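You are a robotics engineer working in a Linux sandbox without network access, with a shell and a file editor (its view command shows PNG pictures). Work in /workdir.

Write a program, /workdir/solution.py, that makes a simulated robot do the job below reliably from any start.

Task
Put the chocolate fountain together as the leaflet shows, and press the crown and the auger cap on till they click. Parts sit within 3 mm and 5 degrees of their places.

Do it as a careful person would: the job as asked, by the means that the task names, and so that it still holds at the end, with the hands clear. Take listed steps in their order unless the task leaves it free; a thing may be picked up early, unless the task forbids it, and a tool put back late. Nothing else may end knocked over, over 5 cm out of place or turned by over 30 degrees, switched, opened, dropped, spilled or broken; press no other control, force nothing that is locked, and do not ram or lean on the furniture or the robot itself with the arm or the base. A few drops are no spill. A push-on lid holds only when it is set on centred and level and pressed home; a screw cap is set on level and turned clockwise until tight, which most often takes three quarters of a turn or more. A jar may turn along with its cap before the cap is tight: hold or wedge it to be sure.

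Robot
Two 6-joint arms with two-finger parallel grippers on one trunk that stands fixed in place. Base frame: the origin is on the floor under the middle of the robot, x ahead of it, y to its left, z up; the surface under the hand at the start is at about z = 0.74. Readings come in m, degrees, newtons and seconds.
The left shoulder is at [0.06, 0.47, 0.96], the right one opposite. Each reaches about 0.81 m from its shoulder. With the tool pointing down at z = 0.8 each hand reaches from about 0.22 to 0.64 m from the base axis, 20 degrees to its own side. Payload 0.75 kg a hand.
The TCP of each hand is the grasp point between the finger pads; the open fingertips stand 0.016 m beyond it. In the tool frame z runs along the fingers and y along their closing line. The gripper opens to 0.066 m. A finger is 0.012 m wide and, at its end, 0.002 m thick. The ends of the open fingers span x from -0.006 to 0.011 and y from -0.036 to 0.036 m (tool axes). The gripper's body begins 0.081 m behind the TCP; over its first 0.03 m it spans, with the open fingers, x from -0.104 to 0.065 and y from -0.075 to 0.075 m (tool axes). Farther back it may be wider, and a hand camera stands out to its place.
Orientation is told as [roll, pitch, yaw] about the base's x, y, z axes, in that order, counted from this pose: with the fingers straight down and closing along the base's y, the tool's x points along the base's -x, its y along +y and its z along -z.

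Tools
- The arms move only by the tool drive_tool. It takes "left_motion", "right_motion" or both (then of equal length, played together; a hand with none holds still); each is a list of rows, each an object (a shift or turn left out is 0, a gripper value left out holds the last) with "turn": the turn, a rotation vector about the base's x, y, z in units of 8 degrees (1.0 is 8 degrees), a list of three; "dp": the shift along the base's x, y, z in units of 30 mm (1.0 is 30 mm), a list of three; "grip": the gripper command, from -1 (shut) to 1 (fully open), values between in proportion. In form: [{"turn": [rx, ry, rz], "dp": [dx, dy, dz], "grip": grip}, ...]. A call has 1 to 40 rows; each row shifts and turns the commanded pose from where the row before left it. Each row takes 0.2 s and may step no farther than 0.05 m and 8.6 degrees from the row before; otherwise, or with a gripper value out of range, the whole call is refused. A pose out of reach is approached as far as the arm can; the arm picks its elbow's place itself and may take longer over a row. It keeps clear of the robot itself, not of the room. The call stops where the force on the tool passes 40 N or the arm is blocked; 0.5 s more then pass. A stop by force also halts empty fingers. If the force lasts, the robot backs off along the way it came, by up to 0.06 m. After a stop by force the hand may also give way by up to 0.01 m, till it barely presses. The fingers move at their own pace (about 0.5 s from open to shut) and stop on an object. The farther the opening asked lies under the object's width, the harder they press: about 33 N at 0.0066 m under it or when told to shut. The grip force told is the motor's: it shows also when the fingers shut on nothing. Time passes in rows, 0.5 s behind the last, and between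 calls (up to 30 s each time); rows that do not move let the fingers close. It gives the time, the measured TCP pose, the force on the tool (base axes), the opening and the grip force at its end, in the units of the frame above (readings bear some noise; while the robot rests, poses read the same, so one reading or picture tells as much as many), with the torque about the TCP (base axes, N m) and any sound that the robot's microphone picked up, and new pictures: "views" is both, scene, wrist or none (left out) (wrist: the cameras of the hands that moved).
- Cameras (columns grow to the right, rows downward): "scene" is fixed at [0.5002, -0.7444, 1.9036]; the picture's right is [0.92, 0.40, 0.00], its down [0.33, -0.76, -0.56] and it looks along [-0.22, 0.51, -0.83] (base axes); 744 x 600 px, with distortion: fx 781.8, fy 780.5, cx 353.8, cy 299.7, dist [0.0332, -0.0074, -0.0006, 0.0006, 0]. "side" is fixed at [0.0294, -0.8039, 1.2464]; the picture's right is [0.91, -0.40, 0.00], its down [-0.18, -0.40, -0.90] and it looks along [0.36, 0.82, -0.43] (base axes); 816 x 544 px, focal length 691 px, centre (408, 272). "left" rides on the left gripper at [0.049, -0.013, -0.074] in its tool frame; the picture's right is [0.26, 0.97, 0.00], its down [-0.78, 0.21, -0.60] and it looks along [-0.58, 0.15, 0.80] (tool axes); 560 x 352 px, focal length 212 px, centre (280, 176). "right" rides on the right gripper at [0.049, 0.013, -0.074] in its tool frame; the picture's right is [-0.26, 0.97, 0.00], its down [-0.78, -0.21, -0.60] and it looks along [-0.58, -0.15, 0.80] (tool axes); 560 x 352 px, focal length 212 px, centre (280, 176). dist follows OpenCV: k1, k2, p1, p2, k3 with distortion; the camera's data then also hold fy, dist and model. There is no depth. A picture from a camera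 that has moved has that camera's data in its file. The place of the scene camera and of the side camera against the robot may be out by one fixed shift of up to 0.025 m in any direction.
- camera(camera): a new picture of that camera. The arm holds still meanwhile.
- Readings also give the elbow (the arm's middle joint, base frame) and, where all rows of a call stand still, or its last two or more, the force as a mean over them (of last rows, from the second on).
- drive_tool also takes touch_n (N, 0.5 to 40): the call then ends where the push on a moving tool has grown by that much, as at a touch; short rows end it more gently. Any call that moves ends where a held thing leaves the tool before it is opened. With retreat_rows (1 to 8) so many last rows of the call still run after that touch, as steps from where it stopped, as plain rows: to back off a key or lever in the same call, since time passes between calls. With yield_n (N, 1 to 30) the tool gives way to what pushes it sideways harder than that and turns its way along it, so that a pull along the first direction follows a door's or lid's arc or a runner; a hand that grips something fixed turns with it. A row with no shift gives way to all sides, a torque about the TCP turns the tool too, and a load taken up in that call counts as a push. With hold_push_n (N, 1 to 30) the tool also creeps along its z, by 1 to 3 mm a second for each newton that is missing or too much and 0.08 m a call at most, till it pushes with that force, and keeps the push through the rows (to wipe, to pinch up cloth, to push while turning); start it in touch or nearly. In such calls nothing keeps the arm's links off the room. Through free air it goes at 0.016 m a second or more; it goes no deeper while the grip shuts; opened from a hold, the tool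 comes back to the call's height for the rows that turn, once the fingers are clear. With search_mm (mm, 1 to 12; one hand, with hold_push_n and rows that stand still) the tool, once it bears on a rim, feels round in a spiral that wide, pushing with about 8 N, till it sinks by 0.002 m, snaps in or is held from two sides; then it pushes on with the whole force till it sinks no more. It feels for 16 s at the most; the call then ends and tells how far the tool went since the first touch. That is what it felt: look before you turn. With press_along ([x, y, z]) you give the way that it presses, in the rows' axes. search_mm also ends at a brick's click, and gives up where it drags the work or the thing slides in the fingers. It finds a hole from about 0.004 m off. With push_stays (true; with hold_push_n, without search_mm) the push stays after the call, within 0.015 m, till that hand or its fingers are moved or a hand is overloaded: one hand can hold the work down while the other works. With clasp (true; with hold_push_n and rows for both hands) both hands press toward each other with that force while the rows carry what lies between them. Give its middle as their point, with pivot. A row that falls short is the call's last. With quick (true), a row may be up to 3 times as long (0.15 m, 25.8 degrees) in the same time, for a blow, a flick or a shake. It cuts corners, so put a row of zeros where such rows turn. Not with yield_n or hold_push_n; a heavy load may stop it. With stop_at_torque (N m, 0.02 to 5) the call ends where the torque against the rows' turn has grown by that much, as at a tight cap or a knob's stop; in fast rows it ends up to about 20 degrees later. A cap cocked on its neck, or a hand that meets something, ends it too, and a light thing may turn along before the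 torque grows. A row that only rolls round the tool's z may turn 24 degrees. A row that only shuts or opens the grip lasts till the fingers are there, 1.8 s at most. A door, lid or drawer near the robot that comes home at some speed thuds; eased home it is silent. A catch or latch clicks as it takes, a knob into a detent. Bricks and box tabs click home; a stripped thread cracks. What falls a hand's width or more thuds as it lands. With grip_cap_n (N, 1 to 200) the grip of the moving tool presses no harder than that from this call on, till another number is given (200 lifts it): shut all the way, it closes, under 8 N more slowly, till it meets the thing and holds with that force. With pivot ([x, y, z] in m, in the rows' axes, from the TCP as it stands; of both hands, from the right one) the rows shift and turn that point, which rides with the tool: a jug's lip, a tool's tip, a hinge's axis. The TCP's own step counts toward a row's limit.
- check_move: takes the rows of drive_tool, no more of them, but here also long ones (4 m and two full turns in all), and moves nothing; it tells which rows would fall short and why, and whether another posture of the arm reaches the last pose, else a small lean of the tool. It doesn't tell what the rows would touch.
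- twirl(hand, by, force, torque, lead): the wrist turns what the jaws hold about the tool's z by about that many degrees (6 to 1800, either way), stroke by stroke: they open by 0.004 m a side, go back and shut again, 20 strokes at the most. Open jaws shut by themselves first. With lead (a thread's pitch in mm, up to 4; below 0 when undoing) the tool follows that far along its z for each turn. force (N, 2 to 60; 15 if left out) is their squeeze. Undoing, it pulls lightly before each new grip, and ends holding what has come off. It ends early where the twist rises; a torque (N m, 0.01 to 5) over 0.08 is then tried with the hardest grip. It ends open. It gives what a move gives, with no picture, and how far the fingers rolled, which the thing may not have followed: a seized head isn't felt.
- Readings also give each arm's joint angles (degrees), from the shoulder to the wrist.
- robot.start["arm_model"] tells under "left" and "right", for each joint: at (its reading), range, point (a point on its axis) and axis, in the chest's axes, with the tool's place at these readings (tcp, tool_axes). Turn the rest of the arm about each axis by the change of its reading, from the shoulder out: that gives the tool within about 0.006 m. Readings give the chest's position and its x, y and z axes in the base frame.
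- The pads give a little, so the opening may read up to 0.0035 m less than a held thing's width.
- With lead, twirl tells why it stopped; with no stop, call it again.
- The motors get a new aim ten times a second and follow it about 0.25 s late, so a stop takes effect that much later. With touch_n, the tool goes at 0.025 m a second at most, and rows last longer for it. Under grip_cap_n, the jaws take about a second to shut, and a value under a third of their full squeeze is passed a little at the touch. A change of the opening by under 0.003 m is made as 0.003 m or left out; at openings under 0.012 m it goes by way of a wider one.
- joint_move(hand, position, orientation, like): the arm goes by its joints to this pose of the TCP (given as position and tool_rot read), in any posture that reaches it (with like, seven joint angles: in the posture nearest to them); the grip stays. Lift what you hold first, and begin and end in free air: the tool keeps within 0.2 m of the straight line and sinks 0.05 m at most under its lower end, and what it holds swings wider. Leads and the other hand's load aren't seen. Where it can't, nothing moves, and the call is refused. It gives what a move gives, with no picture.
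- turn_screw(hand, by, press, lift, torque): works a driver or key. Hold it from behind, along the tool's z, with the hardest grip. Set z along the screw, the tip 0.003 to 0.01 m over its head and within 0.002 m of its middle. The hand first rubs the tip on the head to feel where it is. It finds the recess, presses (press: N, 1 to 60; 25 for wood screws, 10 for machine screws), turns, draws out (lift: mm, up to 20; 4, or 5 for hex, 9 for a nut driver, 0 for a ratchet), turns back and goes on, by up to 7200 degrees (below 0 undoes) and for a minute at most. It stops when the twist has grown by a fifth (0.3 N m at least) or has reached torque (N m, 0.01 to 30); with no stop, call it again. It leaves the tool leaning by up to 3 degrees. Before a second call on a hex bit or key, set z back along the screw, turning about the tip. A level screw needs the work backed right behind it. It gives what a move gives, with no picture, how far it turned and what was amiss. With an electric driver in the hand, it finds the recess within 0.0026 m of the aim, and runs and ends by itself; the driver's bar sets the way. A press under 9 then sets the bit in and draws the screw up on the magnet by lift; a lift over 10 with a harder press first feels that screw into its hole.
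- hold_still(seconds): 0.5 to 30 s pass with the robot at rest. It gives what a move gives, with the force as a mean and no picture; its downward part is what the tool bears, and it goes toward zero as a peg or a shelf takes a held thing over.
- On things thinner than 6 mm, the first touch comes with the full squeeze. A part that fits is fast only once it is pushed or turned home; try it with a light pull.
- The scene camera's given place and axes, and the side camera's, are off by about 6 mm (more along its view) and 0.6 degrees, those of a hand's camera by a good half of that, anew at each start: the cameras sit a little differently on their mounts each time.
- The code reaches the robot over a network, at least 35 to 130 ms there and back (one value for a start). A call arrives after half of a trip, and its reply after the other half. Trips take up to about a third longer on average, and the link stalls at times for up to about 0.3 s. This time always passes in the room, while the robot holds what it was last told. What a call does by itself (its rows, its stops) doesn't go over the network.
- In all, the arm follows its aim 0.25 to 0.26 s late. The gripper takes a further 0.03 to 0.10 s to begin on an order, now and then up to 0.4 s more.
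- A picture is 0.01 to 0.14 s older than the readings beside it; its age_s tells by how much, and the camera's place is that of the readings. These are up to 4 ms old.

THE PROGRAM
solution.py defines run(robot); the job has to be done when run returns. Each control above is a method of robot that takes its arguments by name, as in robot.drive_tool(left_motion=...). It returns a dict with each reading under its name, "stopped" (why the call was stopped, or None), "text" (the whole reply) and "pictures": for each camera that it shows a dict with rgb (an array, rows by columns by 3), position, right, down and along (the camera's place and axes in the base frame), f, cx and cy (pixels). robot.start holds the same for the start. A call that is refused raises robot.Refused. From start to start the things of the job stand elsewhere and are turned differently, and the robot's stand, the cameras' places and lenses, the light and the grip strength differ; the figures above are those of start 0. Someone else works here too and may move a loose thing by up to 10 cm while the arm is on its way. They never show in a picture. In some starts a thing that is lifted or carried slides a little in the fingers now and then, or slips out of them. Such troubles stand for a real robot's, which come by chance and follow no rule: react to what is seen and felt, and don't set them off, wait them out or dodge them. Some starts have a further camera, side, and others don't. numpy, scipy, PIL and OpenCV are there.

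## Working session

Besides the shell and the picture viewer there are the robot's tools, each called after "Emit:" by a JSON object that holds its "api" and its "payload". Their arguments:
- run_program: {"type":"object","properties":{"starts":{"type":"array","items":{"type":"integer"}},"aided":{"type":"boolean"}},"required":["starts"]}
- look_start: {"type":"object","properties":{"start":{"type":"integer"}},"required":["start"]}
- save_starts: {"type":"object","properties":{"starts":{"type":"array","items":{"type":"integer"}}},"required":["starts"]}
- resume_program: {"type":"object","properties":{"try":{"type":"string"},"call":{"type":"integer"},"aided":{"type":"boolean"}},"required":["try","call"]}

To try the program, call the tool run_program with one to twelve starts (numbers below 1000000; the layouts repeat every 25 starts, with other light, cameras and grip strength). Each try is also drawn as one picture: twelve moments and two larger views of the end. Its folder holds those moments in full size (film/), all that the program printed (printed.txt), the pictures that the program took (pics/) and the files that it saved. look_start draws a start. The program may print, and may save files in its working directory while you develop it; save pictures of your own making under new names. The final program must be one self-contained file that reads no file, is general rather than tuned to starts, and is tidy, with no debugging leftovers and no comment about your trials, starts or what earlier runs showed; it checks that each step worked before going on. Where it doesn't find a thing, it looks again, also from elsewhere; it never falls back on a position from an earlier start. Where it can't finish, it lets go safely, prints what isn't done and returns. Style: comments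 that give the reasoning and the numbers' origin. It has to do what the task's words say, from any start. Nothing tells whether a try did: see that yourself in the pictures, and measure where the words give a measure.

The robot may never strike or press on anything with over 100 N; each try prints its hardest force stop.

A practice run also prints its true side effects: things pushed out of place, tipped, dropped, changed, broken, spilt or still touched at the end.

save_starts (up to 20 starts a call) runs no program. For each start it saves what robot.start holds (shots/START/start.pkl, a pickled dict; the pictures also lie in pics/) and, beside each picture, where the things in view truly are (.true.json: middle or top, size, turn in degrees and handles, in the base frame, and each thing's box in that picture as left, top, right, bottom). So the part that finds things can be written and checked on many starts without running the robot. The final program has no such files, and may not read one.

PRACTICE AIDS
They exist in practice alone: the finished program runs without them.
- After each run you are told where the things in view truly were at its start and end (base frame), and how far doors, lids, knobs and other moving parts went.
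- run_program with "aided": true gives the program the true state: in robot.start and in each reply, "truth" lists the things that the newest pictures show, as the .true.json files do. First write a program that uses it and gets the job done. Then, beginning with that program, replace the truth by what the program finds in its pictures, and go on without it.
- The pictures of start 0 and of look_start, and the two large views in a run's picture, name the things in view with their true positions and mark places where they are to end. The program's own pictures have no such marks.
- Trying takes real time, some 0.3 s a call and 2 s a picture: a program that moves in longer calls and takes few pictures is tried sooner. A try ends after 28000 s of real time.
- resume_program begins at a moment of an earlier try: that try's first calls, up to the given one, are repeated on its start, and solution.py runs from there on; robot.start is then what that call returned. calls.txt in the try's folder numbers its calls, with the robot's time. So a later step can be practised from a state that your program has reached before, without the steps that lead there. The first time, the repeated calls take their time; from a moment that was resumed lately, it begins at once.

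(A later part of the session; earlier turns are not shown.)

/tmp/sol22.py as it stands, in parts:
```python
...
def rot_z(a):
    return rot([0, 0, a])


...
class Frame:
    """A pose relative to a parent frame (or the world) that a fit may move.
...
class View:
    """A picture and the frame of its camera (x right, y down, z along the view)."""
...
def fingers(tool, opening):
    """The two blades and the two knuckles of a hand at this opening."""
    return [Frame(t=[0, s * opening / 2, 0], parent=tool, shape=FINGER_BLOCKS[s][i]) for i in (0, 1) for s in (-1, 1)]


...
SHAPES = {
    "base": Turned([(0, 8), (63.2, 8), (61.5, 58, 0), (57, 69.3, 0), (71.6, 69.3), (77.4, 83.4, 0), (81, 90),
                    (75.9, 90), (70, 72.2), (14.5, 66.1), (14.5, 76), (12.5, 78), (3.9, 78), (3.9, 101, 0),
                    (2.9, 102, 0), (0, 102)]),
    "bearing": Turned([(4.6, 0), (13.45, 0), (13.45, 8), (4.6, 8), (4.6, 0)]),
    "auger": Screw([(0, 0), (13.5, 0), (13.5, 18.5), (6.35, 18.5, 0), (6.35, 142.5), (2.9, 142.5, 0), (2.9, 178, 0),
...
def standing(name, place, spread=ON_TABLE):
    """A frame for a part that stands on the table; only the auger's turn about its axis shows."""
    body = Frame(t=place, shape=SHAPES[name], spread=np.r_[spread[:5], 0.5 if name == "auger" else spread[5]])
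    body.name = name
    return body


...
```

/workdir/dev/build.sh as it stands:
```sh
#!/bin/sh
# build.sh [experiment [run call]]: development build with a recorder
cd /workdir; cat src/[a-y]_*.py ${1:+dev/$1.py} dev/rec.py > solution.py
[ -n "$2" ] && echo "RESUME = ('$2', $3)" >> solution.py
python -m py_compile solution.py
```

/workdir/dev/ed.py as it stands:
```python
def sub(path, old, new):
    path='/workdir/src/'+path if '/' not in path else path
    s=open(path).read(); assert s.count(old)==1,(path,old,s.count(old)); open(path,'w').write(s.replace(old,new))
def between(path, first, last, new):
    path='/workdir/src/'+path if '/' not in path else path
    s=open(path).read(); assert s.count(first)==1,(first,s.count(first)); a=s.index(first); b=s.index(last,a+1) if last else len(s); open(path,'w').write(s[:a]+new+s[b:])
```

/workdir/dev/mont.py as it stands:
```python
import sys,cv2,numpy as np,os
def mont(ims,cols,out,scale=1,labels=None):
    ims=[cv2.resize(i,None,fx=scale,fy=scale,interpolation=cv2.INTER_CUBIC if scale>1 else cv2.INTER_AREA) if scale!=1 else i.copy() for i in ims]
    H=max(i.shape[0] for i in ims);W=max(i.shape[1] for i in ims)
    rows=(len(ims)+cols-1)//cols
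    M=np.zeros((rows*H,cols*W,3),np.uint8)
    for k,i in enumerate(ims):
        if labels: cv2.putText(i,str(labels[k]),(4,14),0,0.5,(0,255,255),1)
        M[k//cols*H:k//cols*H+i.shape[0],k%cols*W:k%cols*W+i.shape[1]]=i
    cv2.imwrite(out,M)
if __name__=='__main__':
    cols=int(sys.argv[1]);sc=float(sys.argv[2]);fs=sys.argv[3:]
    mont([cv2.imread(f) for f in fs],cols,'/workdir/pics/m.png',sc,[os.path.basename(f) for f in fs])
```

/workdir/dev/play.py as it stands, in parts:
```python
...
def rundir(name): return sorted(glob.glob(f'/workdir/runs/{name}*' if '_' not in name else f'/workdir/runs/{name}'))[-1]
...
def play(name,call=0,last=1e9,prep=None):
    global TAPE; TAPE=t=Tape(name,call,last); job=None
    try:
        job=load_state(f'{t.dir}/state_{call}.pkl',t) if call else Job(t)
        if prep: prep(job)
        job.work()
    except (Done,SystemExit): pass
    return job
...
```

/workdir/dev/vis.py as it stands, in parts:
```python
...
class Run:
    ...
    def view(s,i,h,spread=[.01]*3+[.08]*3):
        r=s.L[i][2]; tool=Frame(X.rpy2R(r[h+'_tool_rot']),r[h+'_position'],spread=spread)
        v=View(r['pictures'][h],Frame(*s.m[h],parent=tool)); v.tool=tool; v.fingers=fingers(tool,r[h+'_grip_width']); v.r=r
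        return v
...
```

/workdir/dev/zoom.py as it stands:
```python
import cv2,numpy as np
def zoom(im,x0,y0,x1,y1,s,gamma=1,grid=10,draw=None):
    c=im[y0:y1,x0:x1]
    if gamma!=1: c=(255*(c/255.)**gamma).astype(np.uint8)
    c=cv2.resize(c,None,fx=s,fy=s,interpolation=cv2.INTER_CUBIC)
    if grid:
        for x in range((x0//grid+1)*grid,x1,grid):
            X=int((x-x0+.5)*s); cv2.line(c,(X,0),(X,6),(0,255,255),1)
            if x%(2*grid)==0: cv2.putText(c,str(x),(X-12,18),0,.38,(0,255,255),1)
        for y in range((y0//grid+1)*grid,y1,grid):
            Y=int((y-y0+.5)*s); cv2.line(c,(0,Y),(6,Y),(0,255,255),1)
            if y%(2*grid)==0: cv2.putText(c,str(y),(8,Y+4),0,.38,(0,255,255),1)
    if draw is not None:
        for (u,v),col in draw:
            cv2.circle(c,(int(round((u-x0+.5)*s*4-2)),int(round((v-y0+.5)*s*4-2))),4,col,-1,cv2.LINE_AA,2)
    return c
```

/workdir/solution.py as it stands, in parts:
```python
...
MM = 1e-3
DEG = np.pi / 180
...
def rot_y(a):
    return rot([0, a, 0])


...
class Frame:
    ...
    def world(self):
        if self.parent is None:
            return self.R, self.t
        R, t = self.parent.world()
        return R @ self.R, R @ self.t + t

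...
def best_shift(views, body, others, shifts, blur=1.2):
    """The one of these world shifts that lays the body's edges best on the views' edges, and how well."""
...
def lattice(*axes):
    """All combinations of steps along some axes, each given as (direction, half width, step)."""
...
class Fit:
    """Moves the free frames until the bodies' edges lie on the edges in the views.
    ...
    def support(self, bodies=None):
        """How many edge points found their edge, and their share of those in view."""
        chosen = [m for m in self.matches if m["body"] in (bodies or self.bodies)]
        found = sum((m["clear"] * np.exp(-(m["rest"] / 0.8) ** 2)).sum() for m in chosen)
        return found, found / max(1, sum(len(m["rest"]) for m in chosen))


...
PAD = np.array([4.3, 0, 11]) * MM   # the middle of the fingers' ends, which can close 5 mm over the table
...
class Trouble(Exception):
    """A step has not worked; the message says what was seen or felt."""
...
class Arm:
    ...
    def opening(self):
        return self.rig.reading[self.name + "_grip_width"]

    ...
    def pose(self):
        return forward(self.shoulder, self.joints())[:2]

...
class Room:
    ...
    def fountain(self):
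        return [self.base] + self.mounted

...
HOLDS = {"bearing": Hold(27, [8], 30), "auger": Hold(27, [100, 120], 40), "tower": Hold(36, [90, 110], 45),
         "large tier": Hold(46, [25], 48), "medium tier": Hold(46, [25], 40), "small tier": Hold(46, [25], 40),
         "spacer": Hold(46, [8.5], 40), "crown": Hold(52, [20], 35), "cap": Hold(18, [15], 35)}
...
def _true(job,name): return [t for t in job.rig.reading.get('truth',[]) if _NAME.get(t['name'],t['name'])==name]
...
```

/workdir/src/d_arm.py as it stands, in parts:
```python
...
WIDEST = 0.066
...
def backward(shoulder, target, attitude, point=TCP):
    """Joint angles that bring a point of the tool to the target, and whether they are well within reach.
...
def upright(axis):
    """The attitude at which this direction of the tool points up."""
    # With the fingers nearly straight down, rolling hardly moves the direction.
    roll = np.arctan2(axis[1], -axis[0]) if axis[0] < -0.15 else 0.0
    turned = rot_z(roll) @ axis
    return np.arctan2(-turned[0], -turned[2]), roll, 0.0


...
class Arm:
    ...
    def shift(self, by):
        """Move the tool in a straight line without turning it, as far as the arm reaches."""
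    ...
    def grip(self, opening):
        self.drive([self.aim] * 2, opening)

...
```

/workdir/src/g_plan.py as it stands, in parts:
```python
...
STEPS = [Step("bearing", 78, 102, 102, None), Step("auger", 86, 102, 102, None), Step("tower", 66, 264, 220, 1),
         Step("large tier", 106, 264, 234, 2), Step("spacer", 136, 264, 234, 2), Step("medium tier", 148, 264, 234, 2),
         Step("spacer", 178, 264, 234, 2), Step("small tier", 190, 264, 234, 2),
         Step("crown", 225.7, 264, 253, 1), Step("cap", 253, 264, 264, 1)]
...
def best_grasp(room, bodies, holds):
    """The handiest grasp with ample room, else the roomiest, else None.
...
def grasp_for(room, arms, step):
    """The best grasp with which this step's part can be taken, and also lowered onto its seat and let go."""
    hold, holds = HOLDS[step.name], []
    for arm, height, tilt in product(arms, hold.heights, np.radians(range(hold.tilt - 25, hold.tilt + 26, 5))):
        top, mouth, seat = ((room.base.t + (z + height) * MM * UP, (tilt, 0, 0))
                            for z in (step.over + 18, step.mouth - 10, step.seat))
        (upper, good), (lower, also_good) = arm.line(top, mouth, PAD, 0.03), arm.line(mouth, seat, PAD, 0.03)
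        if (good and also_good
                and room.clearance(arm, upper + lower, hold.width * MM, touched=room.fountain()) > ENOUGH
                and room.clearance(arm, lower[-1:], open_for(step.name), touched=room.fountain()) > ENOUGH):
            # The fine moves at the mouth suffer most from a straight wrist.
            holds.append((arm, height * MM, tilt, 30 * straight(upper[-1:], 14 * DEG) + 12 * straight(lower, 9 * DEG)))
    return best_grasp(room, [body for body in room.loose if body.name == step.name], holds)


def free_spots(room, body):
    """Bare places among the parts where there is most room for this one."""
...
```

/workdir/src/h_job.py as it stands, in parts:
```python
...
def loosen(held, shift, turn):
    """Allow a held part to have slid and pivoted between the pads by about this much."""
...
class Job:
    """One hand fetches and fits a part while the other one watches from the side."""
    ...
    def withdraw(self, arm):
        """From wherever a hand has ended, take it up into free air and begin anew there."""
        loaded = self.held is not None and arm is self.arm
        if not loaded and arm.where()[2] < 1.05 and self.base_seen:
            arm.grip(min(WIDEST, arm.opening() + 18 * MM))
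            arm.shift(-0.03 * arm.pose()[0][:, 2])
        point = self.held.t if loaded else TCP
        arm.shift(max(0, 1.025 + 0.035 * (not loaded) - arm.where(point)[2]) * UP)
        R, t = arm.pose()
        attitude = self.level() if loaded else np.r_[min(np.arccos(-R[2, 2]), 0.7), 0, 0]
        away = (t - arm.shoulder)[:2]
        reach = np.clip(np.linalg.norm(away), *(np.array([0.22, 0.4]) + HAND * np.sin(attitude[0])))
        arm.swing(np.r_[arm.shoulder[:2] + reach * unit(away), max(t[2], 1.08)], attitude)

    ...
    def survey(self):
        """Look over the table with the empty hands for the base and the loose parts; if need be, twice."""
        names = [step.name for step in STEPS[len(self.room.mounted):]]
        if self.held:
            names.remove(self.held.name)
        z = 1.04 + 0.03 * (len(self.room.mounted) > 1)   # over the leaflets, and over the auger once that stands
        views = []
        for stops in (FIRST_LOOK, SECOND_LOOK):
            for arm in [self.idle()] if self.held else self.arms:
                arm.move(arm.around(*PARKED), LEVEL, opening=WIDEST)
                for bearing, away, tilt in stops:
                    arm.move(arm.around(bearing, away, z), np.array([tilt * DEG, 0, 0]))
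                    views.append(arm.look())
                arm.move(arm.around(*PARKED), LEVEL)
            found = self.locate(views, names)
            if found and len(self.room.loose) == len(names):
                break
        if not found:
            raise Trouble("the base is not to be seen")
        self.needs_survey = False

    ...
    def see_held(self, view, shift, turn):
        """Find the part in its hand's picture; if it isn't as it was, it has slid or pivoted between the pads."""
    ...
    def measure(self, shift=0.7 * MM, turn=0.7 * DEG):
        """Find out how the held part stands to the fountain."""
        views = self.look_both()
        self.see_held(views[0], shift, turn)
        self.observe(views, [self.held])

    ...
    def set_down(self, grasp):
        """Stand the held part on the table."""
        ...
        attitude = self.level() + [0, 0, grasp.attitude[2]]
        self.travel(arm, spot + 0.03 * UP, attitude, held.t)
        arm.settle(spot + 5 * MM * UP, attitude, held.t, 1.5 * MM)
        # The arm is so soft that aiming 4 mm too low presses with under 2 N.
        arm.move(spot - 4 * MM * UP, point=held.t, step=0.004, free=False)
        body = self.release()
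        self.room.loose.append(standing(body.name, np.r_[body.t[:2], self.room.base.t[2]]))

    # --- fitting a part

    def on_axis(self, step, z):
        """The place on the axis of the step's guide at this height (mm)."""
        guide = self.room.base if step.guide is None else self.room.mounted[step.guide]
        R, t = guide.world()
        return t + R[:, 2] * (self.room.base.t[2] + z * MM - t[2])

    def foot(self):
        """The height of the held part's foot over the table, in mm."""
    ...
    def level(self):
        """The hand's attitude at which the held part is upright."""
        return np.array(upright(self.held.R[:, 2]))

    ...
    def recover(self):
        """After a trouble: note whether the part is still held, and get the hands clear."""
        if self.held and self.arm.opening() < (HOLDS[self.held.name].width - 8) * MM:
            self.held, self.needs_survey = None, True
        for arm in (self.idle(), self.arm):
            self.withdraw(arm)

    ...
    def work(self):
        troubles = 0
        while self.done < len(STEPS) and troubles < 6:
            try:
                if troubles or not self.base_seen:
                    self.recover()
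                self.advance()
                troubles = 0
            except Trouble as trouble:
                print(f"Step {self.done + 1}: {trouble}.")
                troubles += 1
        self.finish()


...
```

```bash
cd /workdir && PYTHONPATH=dev python - <<'E'
from ed import *
between('h_job.py','    def see_held(self','    def measure(self','''    def see_held(self, view, shift, turn):
        """Find the part in its hand's picture; it may have slid or pivoted between the pads."""
        held, others = self.held, self.room.fountain()
        if self.arm.opening() < (HOLDS[held.name].width - 8) * MM:
            raise Trouble(f"the {held.name} is gone from the hand")

        def merit(fit):
            # Edges in view that the picture doesn't show count against a pose.
            found, share = fit.support()
            return found - 0.3 * found / max(share, 0.01), share, held.R, held.t

        held.parent, R, t = view.tool, held.R, held.t
        loosen(held, shift, turn)
        best = first = merit(Fit([view], [held], others, (8, 6, 4, 3, 2, 1.5)))
        # A long part may slide far down without leaving the fingers, and most of its outline stays the same.
        is_long = held.shape.height > 0.1
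        if first[1] < 0.45 or is_long:
            for angle in np.arange(-32, 33, 8) * DEG if first[1] < 0.45 else [0]:
                for drop in np.arange(0, 61 if is_long else 1, 12) * MM:
                    held.R = rot_y(angle) @ R
                    held.t = PAD + rot_y(angle) @ (t - PAD) - drop * held.R[:, 2]
                    axes = view.tool.R
                    shifts = lattice((axes[:, 0], 12 * MM, MM), (axes[:, 2], 12 * MM, MM))
                    held.t = held.t + best_shift([view], held, others, shifts, blur=2.0)[0] @ axes
                    loosen(held, 2 * MM, 4 * DEG)
                    best = max(best, merit(Fit([view], [held], others)), key=lambda tried: tried[0])
            held.R, held.t = first[2:]
            if best[0] > first[0] + 8:
                held.R, held.t = best[2:]
                loosen(held, 2 * MM, 2 * DEG)

''')
E
cat > dev/slide.py <<'E'
"""collect the first look after lift-off for auger and tower"""
import sys,os
run_=sys.argv[1]
os.environ['SOL']=f'/workdir/runs/{run_}/solution.py'
exec(open('/workdir/dev/play.py').read())
import re
calls=[(int(m[1]),m[2]) for m in re.finditer(r'== \[call (\d+)\] t=\d+ (.*)',open(rundir(run_)+'/notes.txt').read())]
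out=[];old=Job.see_held
def grab(s,view,shift,turn):
    h=s.held; R,t=h.R.copy(),h.t.copy()
    T=_true(s,h.name)
    old(s,view,shift,turn)
    pic=[p for l in TAPE.L[TAPE.i:TAPE.i+1] for p in l[2]['pictures'].values()][0]
    out.append(dict(run=run_,name=h.name,pic=pic,tool=(view.tool.R,view.tool.t),mount=s.arm.mount,opening=s.arm.opening(),prior=(R,t),post=(h.R,h.t),true=T,others=[(b.name,*b.world()) for b in s.room.fountain()]))
    raise Done
Job.see_held=grab
for c,n in calls:
    if n in ('auger','tower'):
        try: play(run_,c)
        except Exception as e: print('fail',run_,c,e)
pickle.dump(out,open(f'/tmp/slide_{run_}.pkl','wb')); print(run_,[o['name'] for o in out])
E
ls runs | grep -E "^02[24]" | xargs -P 2 -n 1 python dev/slide.py 2>&1 | tail -20
```

```text
Step 3: the left hand has no free way.
Step 3: the left hand has no free way.
Step 3: the left arm didn't get to where it was sent.
Not done: tower, large tier, spacer, medium tier, spacer, small tier, crown, cap.
Step 3: the left hand has no free way.
Step 3: the left hand has no free way.
Step 3: the left hand has no free way.
Step 3: the left hand has no free way.
Step 3: the left arm didn't get to where it was sent.
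Step 3: the left arm didn't get to where it was sent.
Step 3: the left hand has no free way.
Step 3: the left hand has no free way.
Step 3: the left hand has no free way.
Step 3: the left arm didn't get to where it was sent.
Step 3: the left arm didn't get to where it was sent.
Step 3: the left hand has no free way.
Step 3: the left hand has no free way.
Step 3: the left arm didn't get to where it was sent.
Step 3: the left arm didn't get to where it was sent.
024_start9 ['auger', 'tower']
```

```bash
cd /workdir && sh dev/build.sh && cat > dev/slide2.py <<'E'
import sys,os,time,types
exec(open('/workdir/dev/play.py').read())
S=[o for f in sorted(glob.glob('/tmp/slide_*.pkl')) for o in pickle.load(open(f,'rb'))]
S=[o for o in S if o['name']==sys.argv[1]]
def setup(o):
    tool=Frame(*o['tool']); v=View(dict(o['pic'],rgb=cv2.imdecode(o['pic']['rgb'],1)),Frame(*o['mount'],parent=tool)); v.tool=tool; v.fingers=fingers(tool,o['opening'])
    oth=[Frame(R,t,shape=SHAPES[n]) for n,R,t in o['others']]
    return v,oth
if __name__=='__main__':
  for o in S:
    v,oth=setup(o); R,t=o['post']
    if o['run']=='024_start9' and o['name']=='tower': R,t=o['prior']; t=t-.028*R[:,2]
    res=[];t0=time.time()
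    for d in (0,8,17,28,40):
        j=Job.__new__(Job); j.held=Frame(R@rot_z(.2*(o['name']=='auger')),t+d*MM*R[:,2]+[.001,0,0],shape=SHAPES[o['name']]); j.held.name=o['name']
        j.room=types.SimpleNamespace(fountain=lambda:oth); j.arm=types.SimpleNamespace(opening=lambda:o['opening'])
        j.see_held(v,2*MM,3*DEG)
        res.append('%5.1f/%.0f'%((j.held.t-t)@R[:,2]/MM,np.arccos(min(1,j.held.R[:,2]@R[:,2]))/DEG))
    print(o['run'],*res,'%.1fs'%((time.time()-t0)/5),flush=True)
E
(python dev/slide2.py tower > /tmp/a.txt 2>&1 &  python dev/slide2.py auger > /tmp/b.txt 2>&1; wait); cat /tmp/a.txt; echo; cat /tmp/b.txt
```

```text
022_start0   0.0/0  -1.4/0  -0.4/0  -0.4/0  -0.4/0 0.5s
022_start2   0.3/0   0.4/0   0.5/0   0.4/0   0.4/0 0.3s
022_start3   0.3/0   0.2/0  -0.3/0   0.3/0   0.3/0 0.5s
022_start8   0.3/0  -0.2/0  -0.0/0   0.0/0   0.0/0 0.7s
024_start1   0.3/0   0.4/0   0.4/0   0.3/0   0.3/0 0.5s
024_start10   0.2/0  -0.0/0   0.0/0   0.1/0   0.1/0 0.7s
024_start11   0.2/0   0.0/0   0.0/0   0.0/0   0.0/0 0.3s
024_start12   0.4/0   0.6/0   0.2/0   0.5/0   0.5/0 0.3s
024_start13  -0.0/0  -0.6/0  -0.7/0  -0.4/0  -0.4/0 0.1s
024_start14   0.2/0   0.2/0   0.4/0   0.5/0   0.5/0 0.3s
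024_start15   0.1/0   0.2/0   0.3/0   0.1/0   0.1/0 0.6s
024_start4   1.1/2   1.0/2   1.0/2   1.1/2   1.1/2 1.0s
024_start5  -0.0/0  -0.1/0  -0.2/0  -0.8/0  -0.8/0 0.6s
024_start6   0.3/0   0.3/0   0.3/0   0.3/0   0.3/0 0.5s
024_start7   0.1/0  -0.0/0   0.0/0   0.1/0   0.1/0 0.4s
024_start9  -0.1/0  -0.1/0   0.0/0  -0.0/0  -0.0/0 0.5s

022_start0   0.1/0   0.0/0   0.4/0   0.1/0   0.1/0 0.9s
022_start2   0.1/0  -0.5/0   0.2/0   0.1/0   0.1/0 0.8s
022_start3   0.2/0   0.0/0   0.3/0   0.5/0   0.5/0 0.9s
022_start8   0.1/0  -0.1/0   0.1/0   0.5/0   0.5/0 0.8s
024_start1  -0.0/0  -0.1/0  -0.6/0  -0.1/0  -0.1/0 0.9s
024_start10   0.2/0  -0.1/0  -0.2/0  -0.2/0  -0.2/0 0.8s
024_start11   0.2/0   0.0/0   0.0/0   0.4/0   0.4/0 0.9s
024_start12   0.2/0  -0.4/0   0.7/0  -0.0/0  -0.0/0 0.8s
024_start13   0.3/0   0.5/0   0.5/0   0.5/0   0.5/0 0.9s
024_start14  -0.8/2  -1.1/2  16.5/2  -1.8/2  -1.8/2 0.9s
024_start15   0.2/0  -0.0/0   0.3/0   0.7/2   0.7/2 0.9s
024_start4   0.2/0  -0.3/0   0.0/0  -0.2/0  -0.2/0 0.9s
024_start5   0.2/0  -0.4/0  -0.4/0  -0.1/0  -0.1/0 1.0s
024_start6   0.2/0   0.5/2   0.9/0   0.2/0   0.2/0 0.8s
024_start7  -0.3/2   0.2/0  -0.8/2  -0.2/0  -0.2/0 0.9s
024_start9   0.2/0   0.2/0   0.3/0   0.0/0   0.0/0 0.9s
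```

```bash
cd /workdir && PYTHONPATH=dev python - <<'E'
from ed import *
sub('h_job.py','''            arm.grip(min(WIDEST, arm.opening() + 18 * MM))
            arm.shift(-0.03 * arm.pose()[0][:, 2])
''','''            arm.grip(min(WIDEST, arm.opening() + 18 * MM))
''')
sub('h_job.py','''    # --- fitting a part
''','''    def put_back(self):
        """Stand the held part where it came from, or else on a free spot."""
        held, home = self.held, self.grasp.body.t
        body, on_table = standing(held.name, home), home[2] < self.room.base.t[2] + 0.01
        hold = self.arm, (PAD - held.t) @ held.R[:, 2], self.level()[0], 0
        for body.t in [home] * int(on_table) + free_spots(self.room, body):
            grasp = best_grasp(self.room, [body], [hold])
            if grasp:
                return self.set_down(grasp)
        raise Trouble(f"there is no place to put the {held.name} down")

    # --- fitting a part
''')
sub('h_job.py','''                if self.held:
                    self.set_down(self.grasp)
''','''                if self.held:
                    self.put_back()
''')
sub('h_job.py','''        while self.done < len(STEPS) and troubles < 6:
            try:
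                if troubles or not self.base_seen:
                    self.recover()
''','''        while self.done < len(STEPS) and troubles < 8:
            try:
                if troubles or not self.base_seen:
                    self.recover()
                if self.held and troubles % 3 == 2:   # it has failed twice, so the part is taken anew
                    self.put_back()
''')
sub('g_plan.py','''        if (good and also_good
''','''        # The arm must still reach if the part pivots a little and needs steeper fingers to be upright.
        if (good and also_good and backward(arm.shoulder, top[0], (tilt - 6 * DEG, 0, 0), PAD)[1]
''')
E
sh dev/build.sh; cat dev/plan3.py; cd dev; time python plan3.py
```

```text
from vis import *
import time
class A:
    line=Arm.line; around=Arm.around
    def __init__(s,n): s.name=n; s.shoulder=SHOULDER*[1,-SIDE[n],1]
arms=[A('left'),A('right')]
def tag(g): return '%s%d/%d'%(g.arm.name[0],round(g.attitude[0]/DEG),round(g.attitude[2]/DEG)) if g.arm else 'NONE'
for n in map(int,sys.argv[1:]) if sys.argv[1:] else range(25):
    B=[standing(nm,np.r_[c,TABLE]) for nm,c in true_parts(n)]
    room=Room(); room.base=[b for b in B if b.name=='base'][0]; B.remove(room.base); room.loose=B; room.widen(); out=[]; t0=time.time()
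    room.bare=[np.r_[x,y,TABLE] for x in np.arange(.15,.66,.02) for y in np.arange(-.62,.56,.02) if all(np.hypot(x-b.t[0],y-b.t[1])>b.shape.radius+.03 for b in room.bodies())]
    for step in STEPS:
        g=grasp_for(room,arms,step)
        if gap_of(g)<ENOUGH:
            t1=time.time(); w=way_out(room,arms,step,max(LEAST,gap_of(g)+2*MM))
            out.append('[%s %.0f'%(step.name,gap_of(g)*1e3)+(' move %s %s %s by %s'%(w[0].body.name,tag(w[0]),tag(w[1]),((w[1].body.t-w[0].body.t)[:2]*1e3).round()) if w else '')+' %.0fs]'%(time.time()-t1))
            if w: w[0].body.t=w[1].body.t; g=grasp_for(room,arms,step)
        if not g: out.append('FAIL'); break
        arm=g.arm; park=(arm.around(15,.22,1.07),LEVEL)
        p,c1=room.route(arm,park,(g.hover(),g.attitude),PAD,open_for(step.name))
        room.loose.remove(g.body); R,t,_=forward(arm.shoulder,backward(arm.shoulder,g.place(),g.attitude,PAD)[0]); held=Frame(R.T,R.T@(g.body.t-t),shape=g.body.shape)
        p,c2=room.route(arm,(g.body.t+.04*UP,g.attitude),(room.base.t+(step.over+12)*MM*UP,np.array(upright(held.R[:,2]))),held.t,HOLDS[step.name].width*MM,held)
        out.append(tag(g)+('!' if g.awkward-abs(g.attitude[0]/DEG-HOLDS[step.name].tilt)-.3*abs(g.attitude[2]/DEG)>25 else '')+('' if g.clearance>=AMPLE else '*%.0f'%(g.clearance*1e3))+('' if min(c1,c2)>.015 else '(route %.0f %.0f)'%(c1*1e3,c2*1e3)))
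        room.mounted.append(Frame(t=step.seat*MM*UP,parent=room.base,shape=SHAPES[step.name]))
    print(n,' '.join(out),'%.0fs'%(time.time()-t0),flush=True)
0 [bearing 0 move auger l40/30 l40/30 by [-109.  -67.] 1s] l40/30! r40/0 l30/75 r43/0 r35/0 r30/0 l40/-45 l40/0 r35/-45 r35/0 4s
1 r35/0 l40/0 r45/0 r43/0 r35/0 r40/0 l45/30 l45/0 r40/0 r35/0 1s
2 l35/30 l35/0 l45/0 r43/0 r35/45 r40/45 r45/30*10 l35/0 r35/0 r35/0 2s
3 l35/45 l40/30 l40/45 r43/0 l40/0 r40/0 r35/0 l40/0 r35/0 r30/0 2s
4 [bearing 0 move tower l50/0 l50/0 by [-212. -296.] 10s] l40/30!*9 l40/15 l45/0 r48/0 l40/0 r40/0 r40/-30 l40/0 r45/0 l40/0 12s
5 [bearing 0 move auger l40/0 l40/0 by [-73. -54.] 2s] l40/30 r40/30 l65/0 r48/0 [spacer 0 move spacer l30/0 l30/30 by [ 78. -19.] 0s] l50/0 r25/75 r15/120 r40/0 r35/0 r20/60 5s
6 r5/120 l40/15 l45/0 r48/0 l40/0 r30/0 r25/0 l40/0 r35/0 r25/-15*8 2s
7 l30/0 l40/30 l45/0 r48/0 l35/0 r40/0 r40/30 l40/0 r35/0 l35/-45 1s
8 r30/-15 l35/0 l40/0 r48/0 l40/0 r40/0 l40/0 l40/0 r40/0 r40/0 1s
9 r25/30*10 r40/0 l55/0 r48/0 l45/0 r30/0 r35/60 l45/-45 r35/0 r10/-90*10 2s
10 l30/15 l35/0 l45/0 r48/0 r40/30 r40/0 l20/0 l40/0 r40/0 l35/0 1s
11 l35/0 l40/60 l45/0 r48/0 l45/0 r50/0 r45/0 l40/0 r50/0 l40/0 1s
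12 r30/45 l40/15 l45/0 r43/0 l40/0 r40/0 r40/30 l40/0 r35/-30 l35/-30 2s
13 l30/-75 r45/0 l45/0 r43/0 [spacer 0 move spacer l0/-105 l0/0 by [ 39. 136.] 1s] l40/-30 r40/45 [spacer 0 move spacer r10/135 r10/105 by [22. 57.] 1s] r30/75 l40/0 r35/0 r35/45 4s
14 l30/45 l40/30 l30/75 r43/0 l40/0 r40/0 r40/0 l40/0 r35/-30 r35/0 2s
15 r30/45 r40/0 r55/0 r48/0 r40/0 r30/0 r35/-15 r65/0! r35/0 r35/0 1s
16 l30/30 l40/0 l45/0 r48/0 l40/0 r50/0 l40/-30 l40/0 r50/0 l35/15 1s
17 r30/30 l45/0 l45/30 r43/0 l35/-45 r35/75 r40/45 l35/-60 r35/0 r35/15 2s
18 l35/30 l40/0 l55/0 r43/0 r40/0 r40/0 l45/-30*11 l50/0 r40/0 r40/0 1s
19 [bearing 0 move tower l50/0 l50/0 by [63. 38.] 7s] l45/30!*11 r40/0 l45/30 r48/0 l35/0 r40/60 r40/0 l40/0 r35/0 r15/105 9s
20 l10/-105 l45/0 l35/30 r43/0 l40/0 r35/60 r40/45 l35/0 r35/-45 [cap 5 move cap r0/0 r0/0 by [  7. -77.] 0s] r35/45 3s
21 l30/-15 l40/0 l50/0 r48/0 l40/0 r50/0 r45/0 l40/0 r50/0 l45/0 1s
22 l30/15 r40/0 l55/0 r43/0 r40/0 r40/0 l45/0 l45/30 r40/0 l50/0 1s
23 l45/0! l40/15 l45/0 r48/0 l40/0 r40/0 l40/-30 l40/0 r35/-30 r35/0 2s
24 l30/30 l40/30 r60/0! r48/0 r35/0 r25/75 l40/45 l40/0 r35/0 l35/-30 3s
real	1m7.684s
user	1m7.320s
sys	0m0.439s
```

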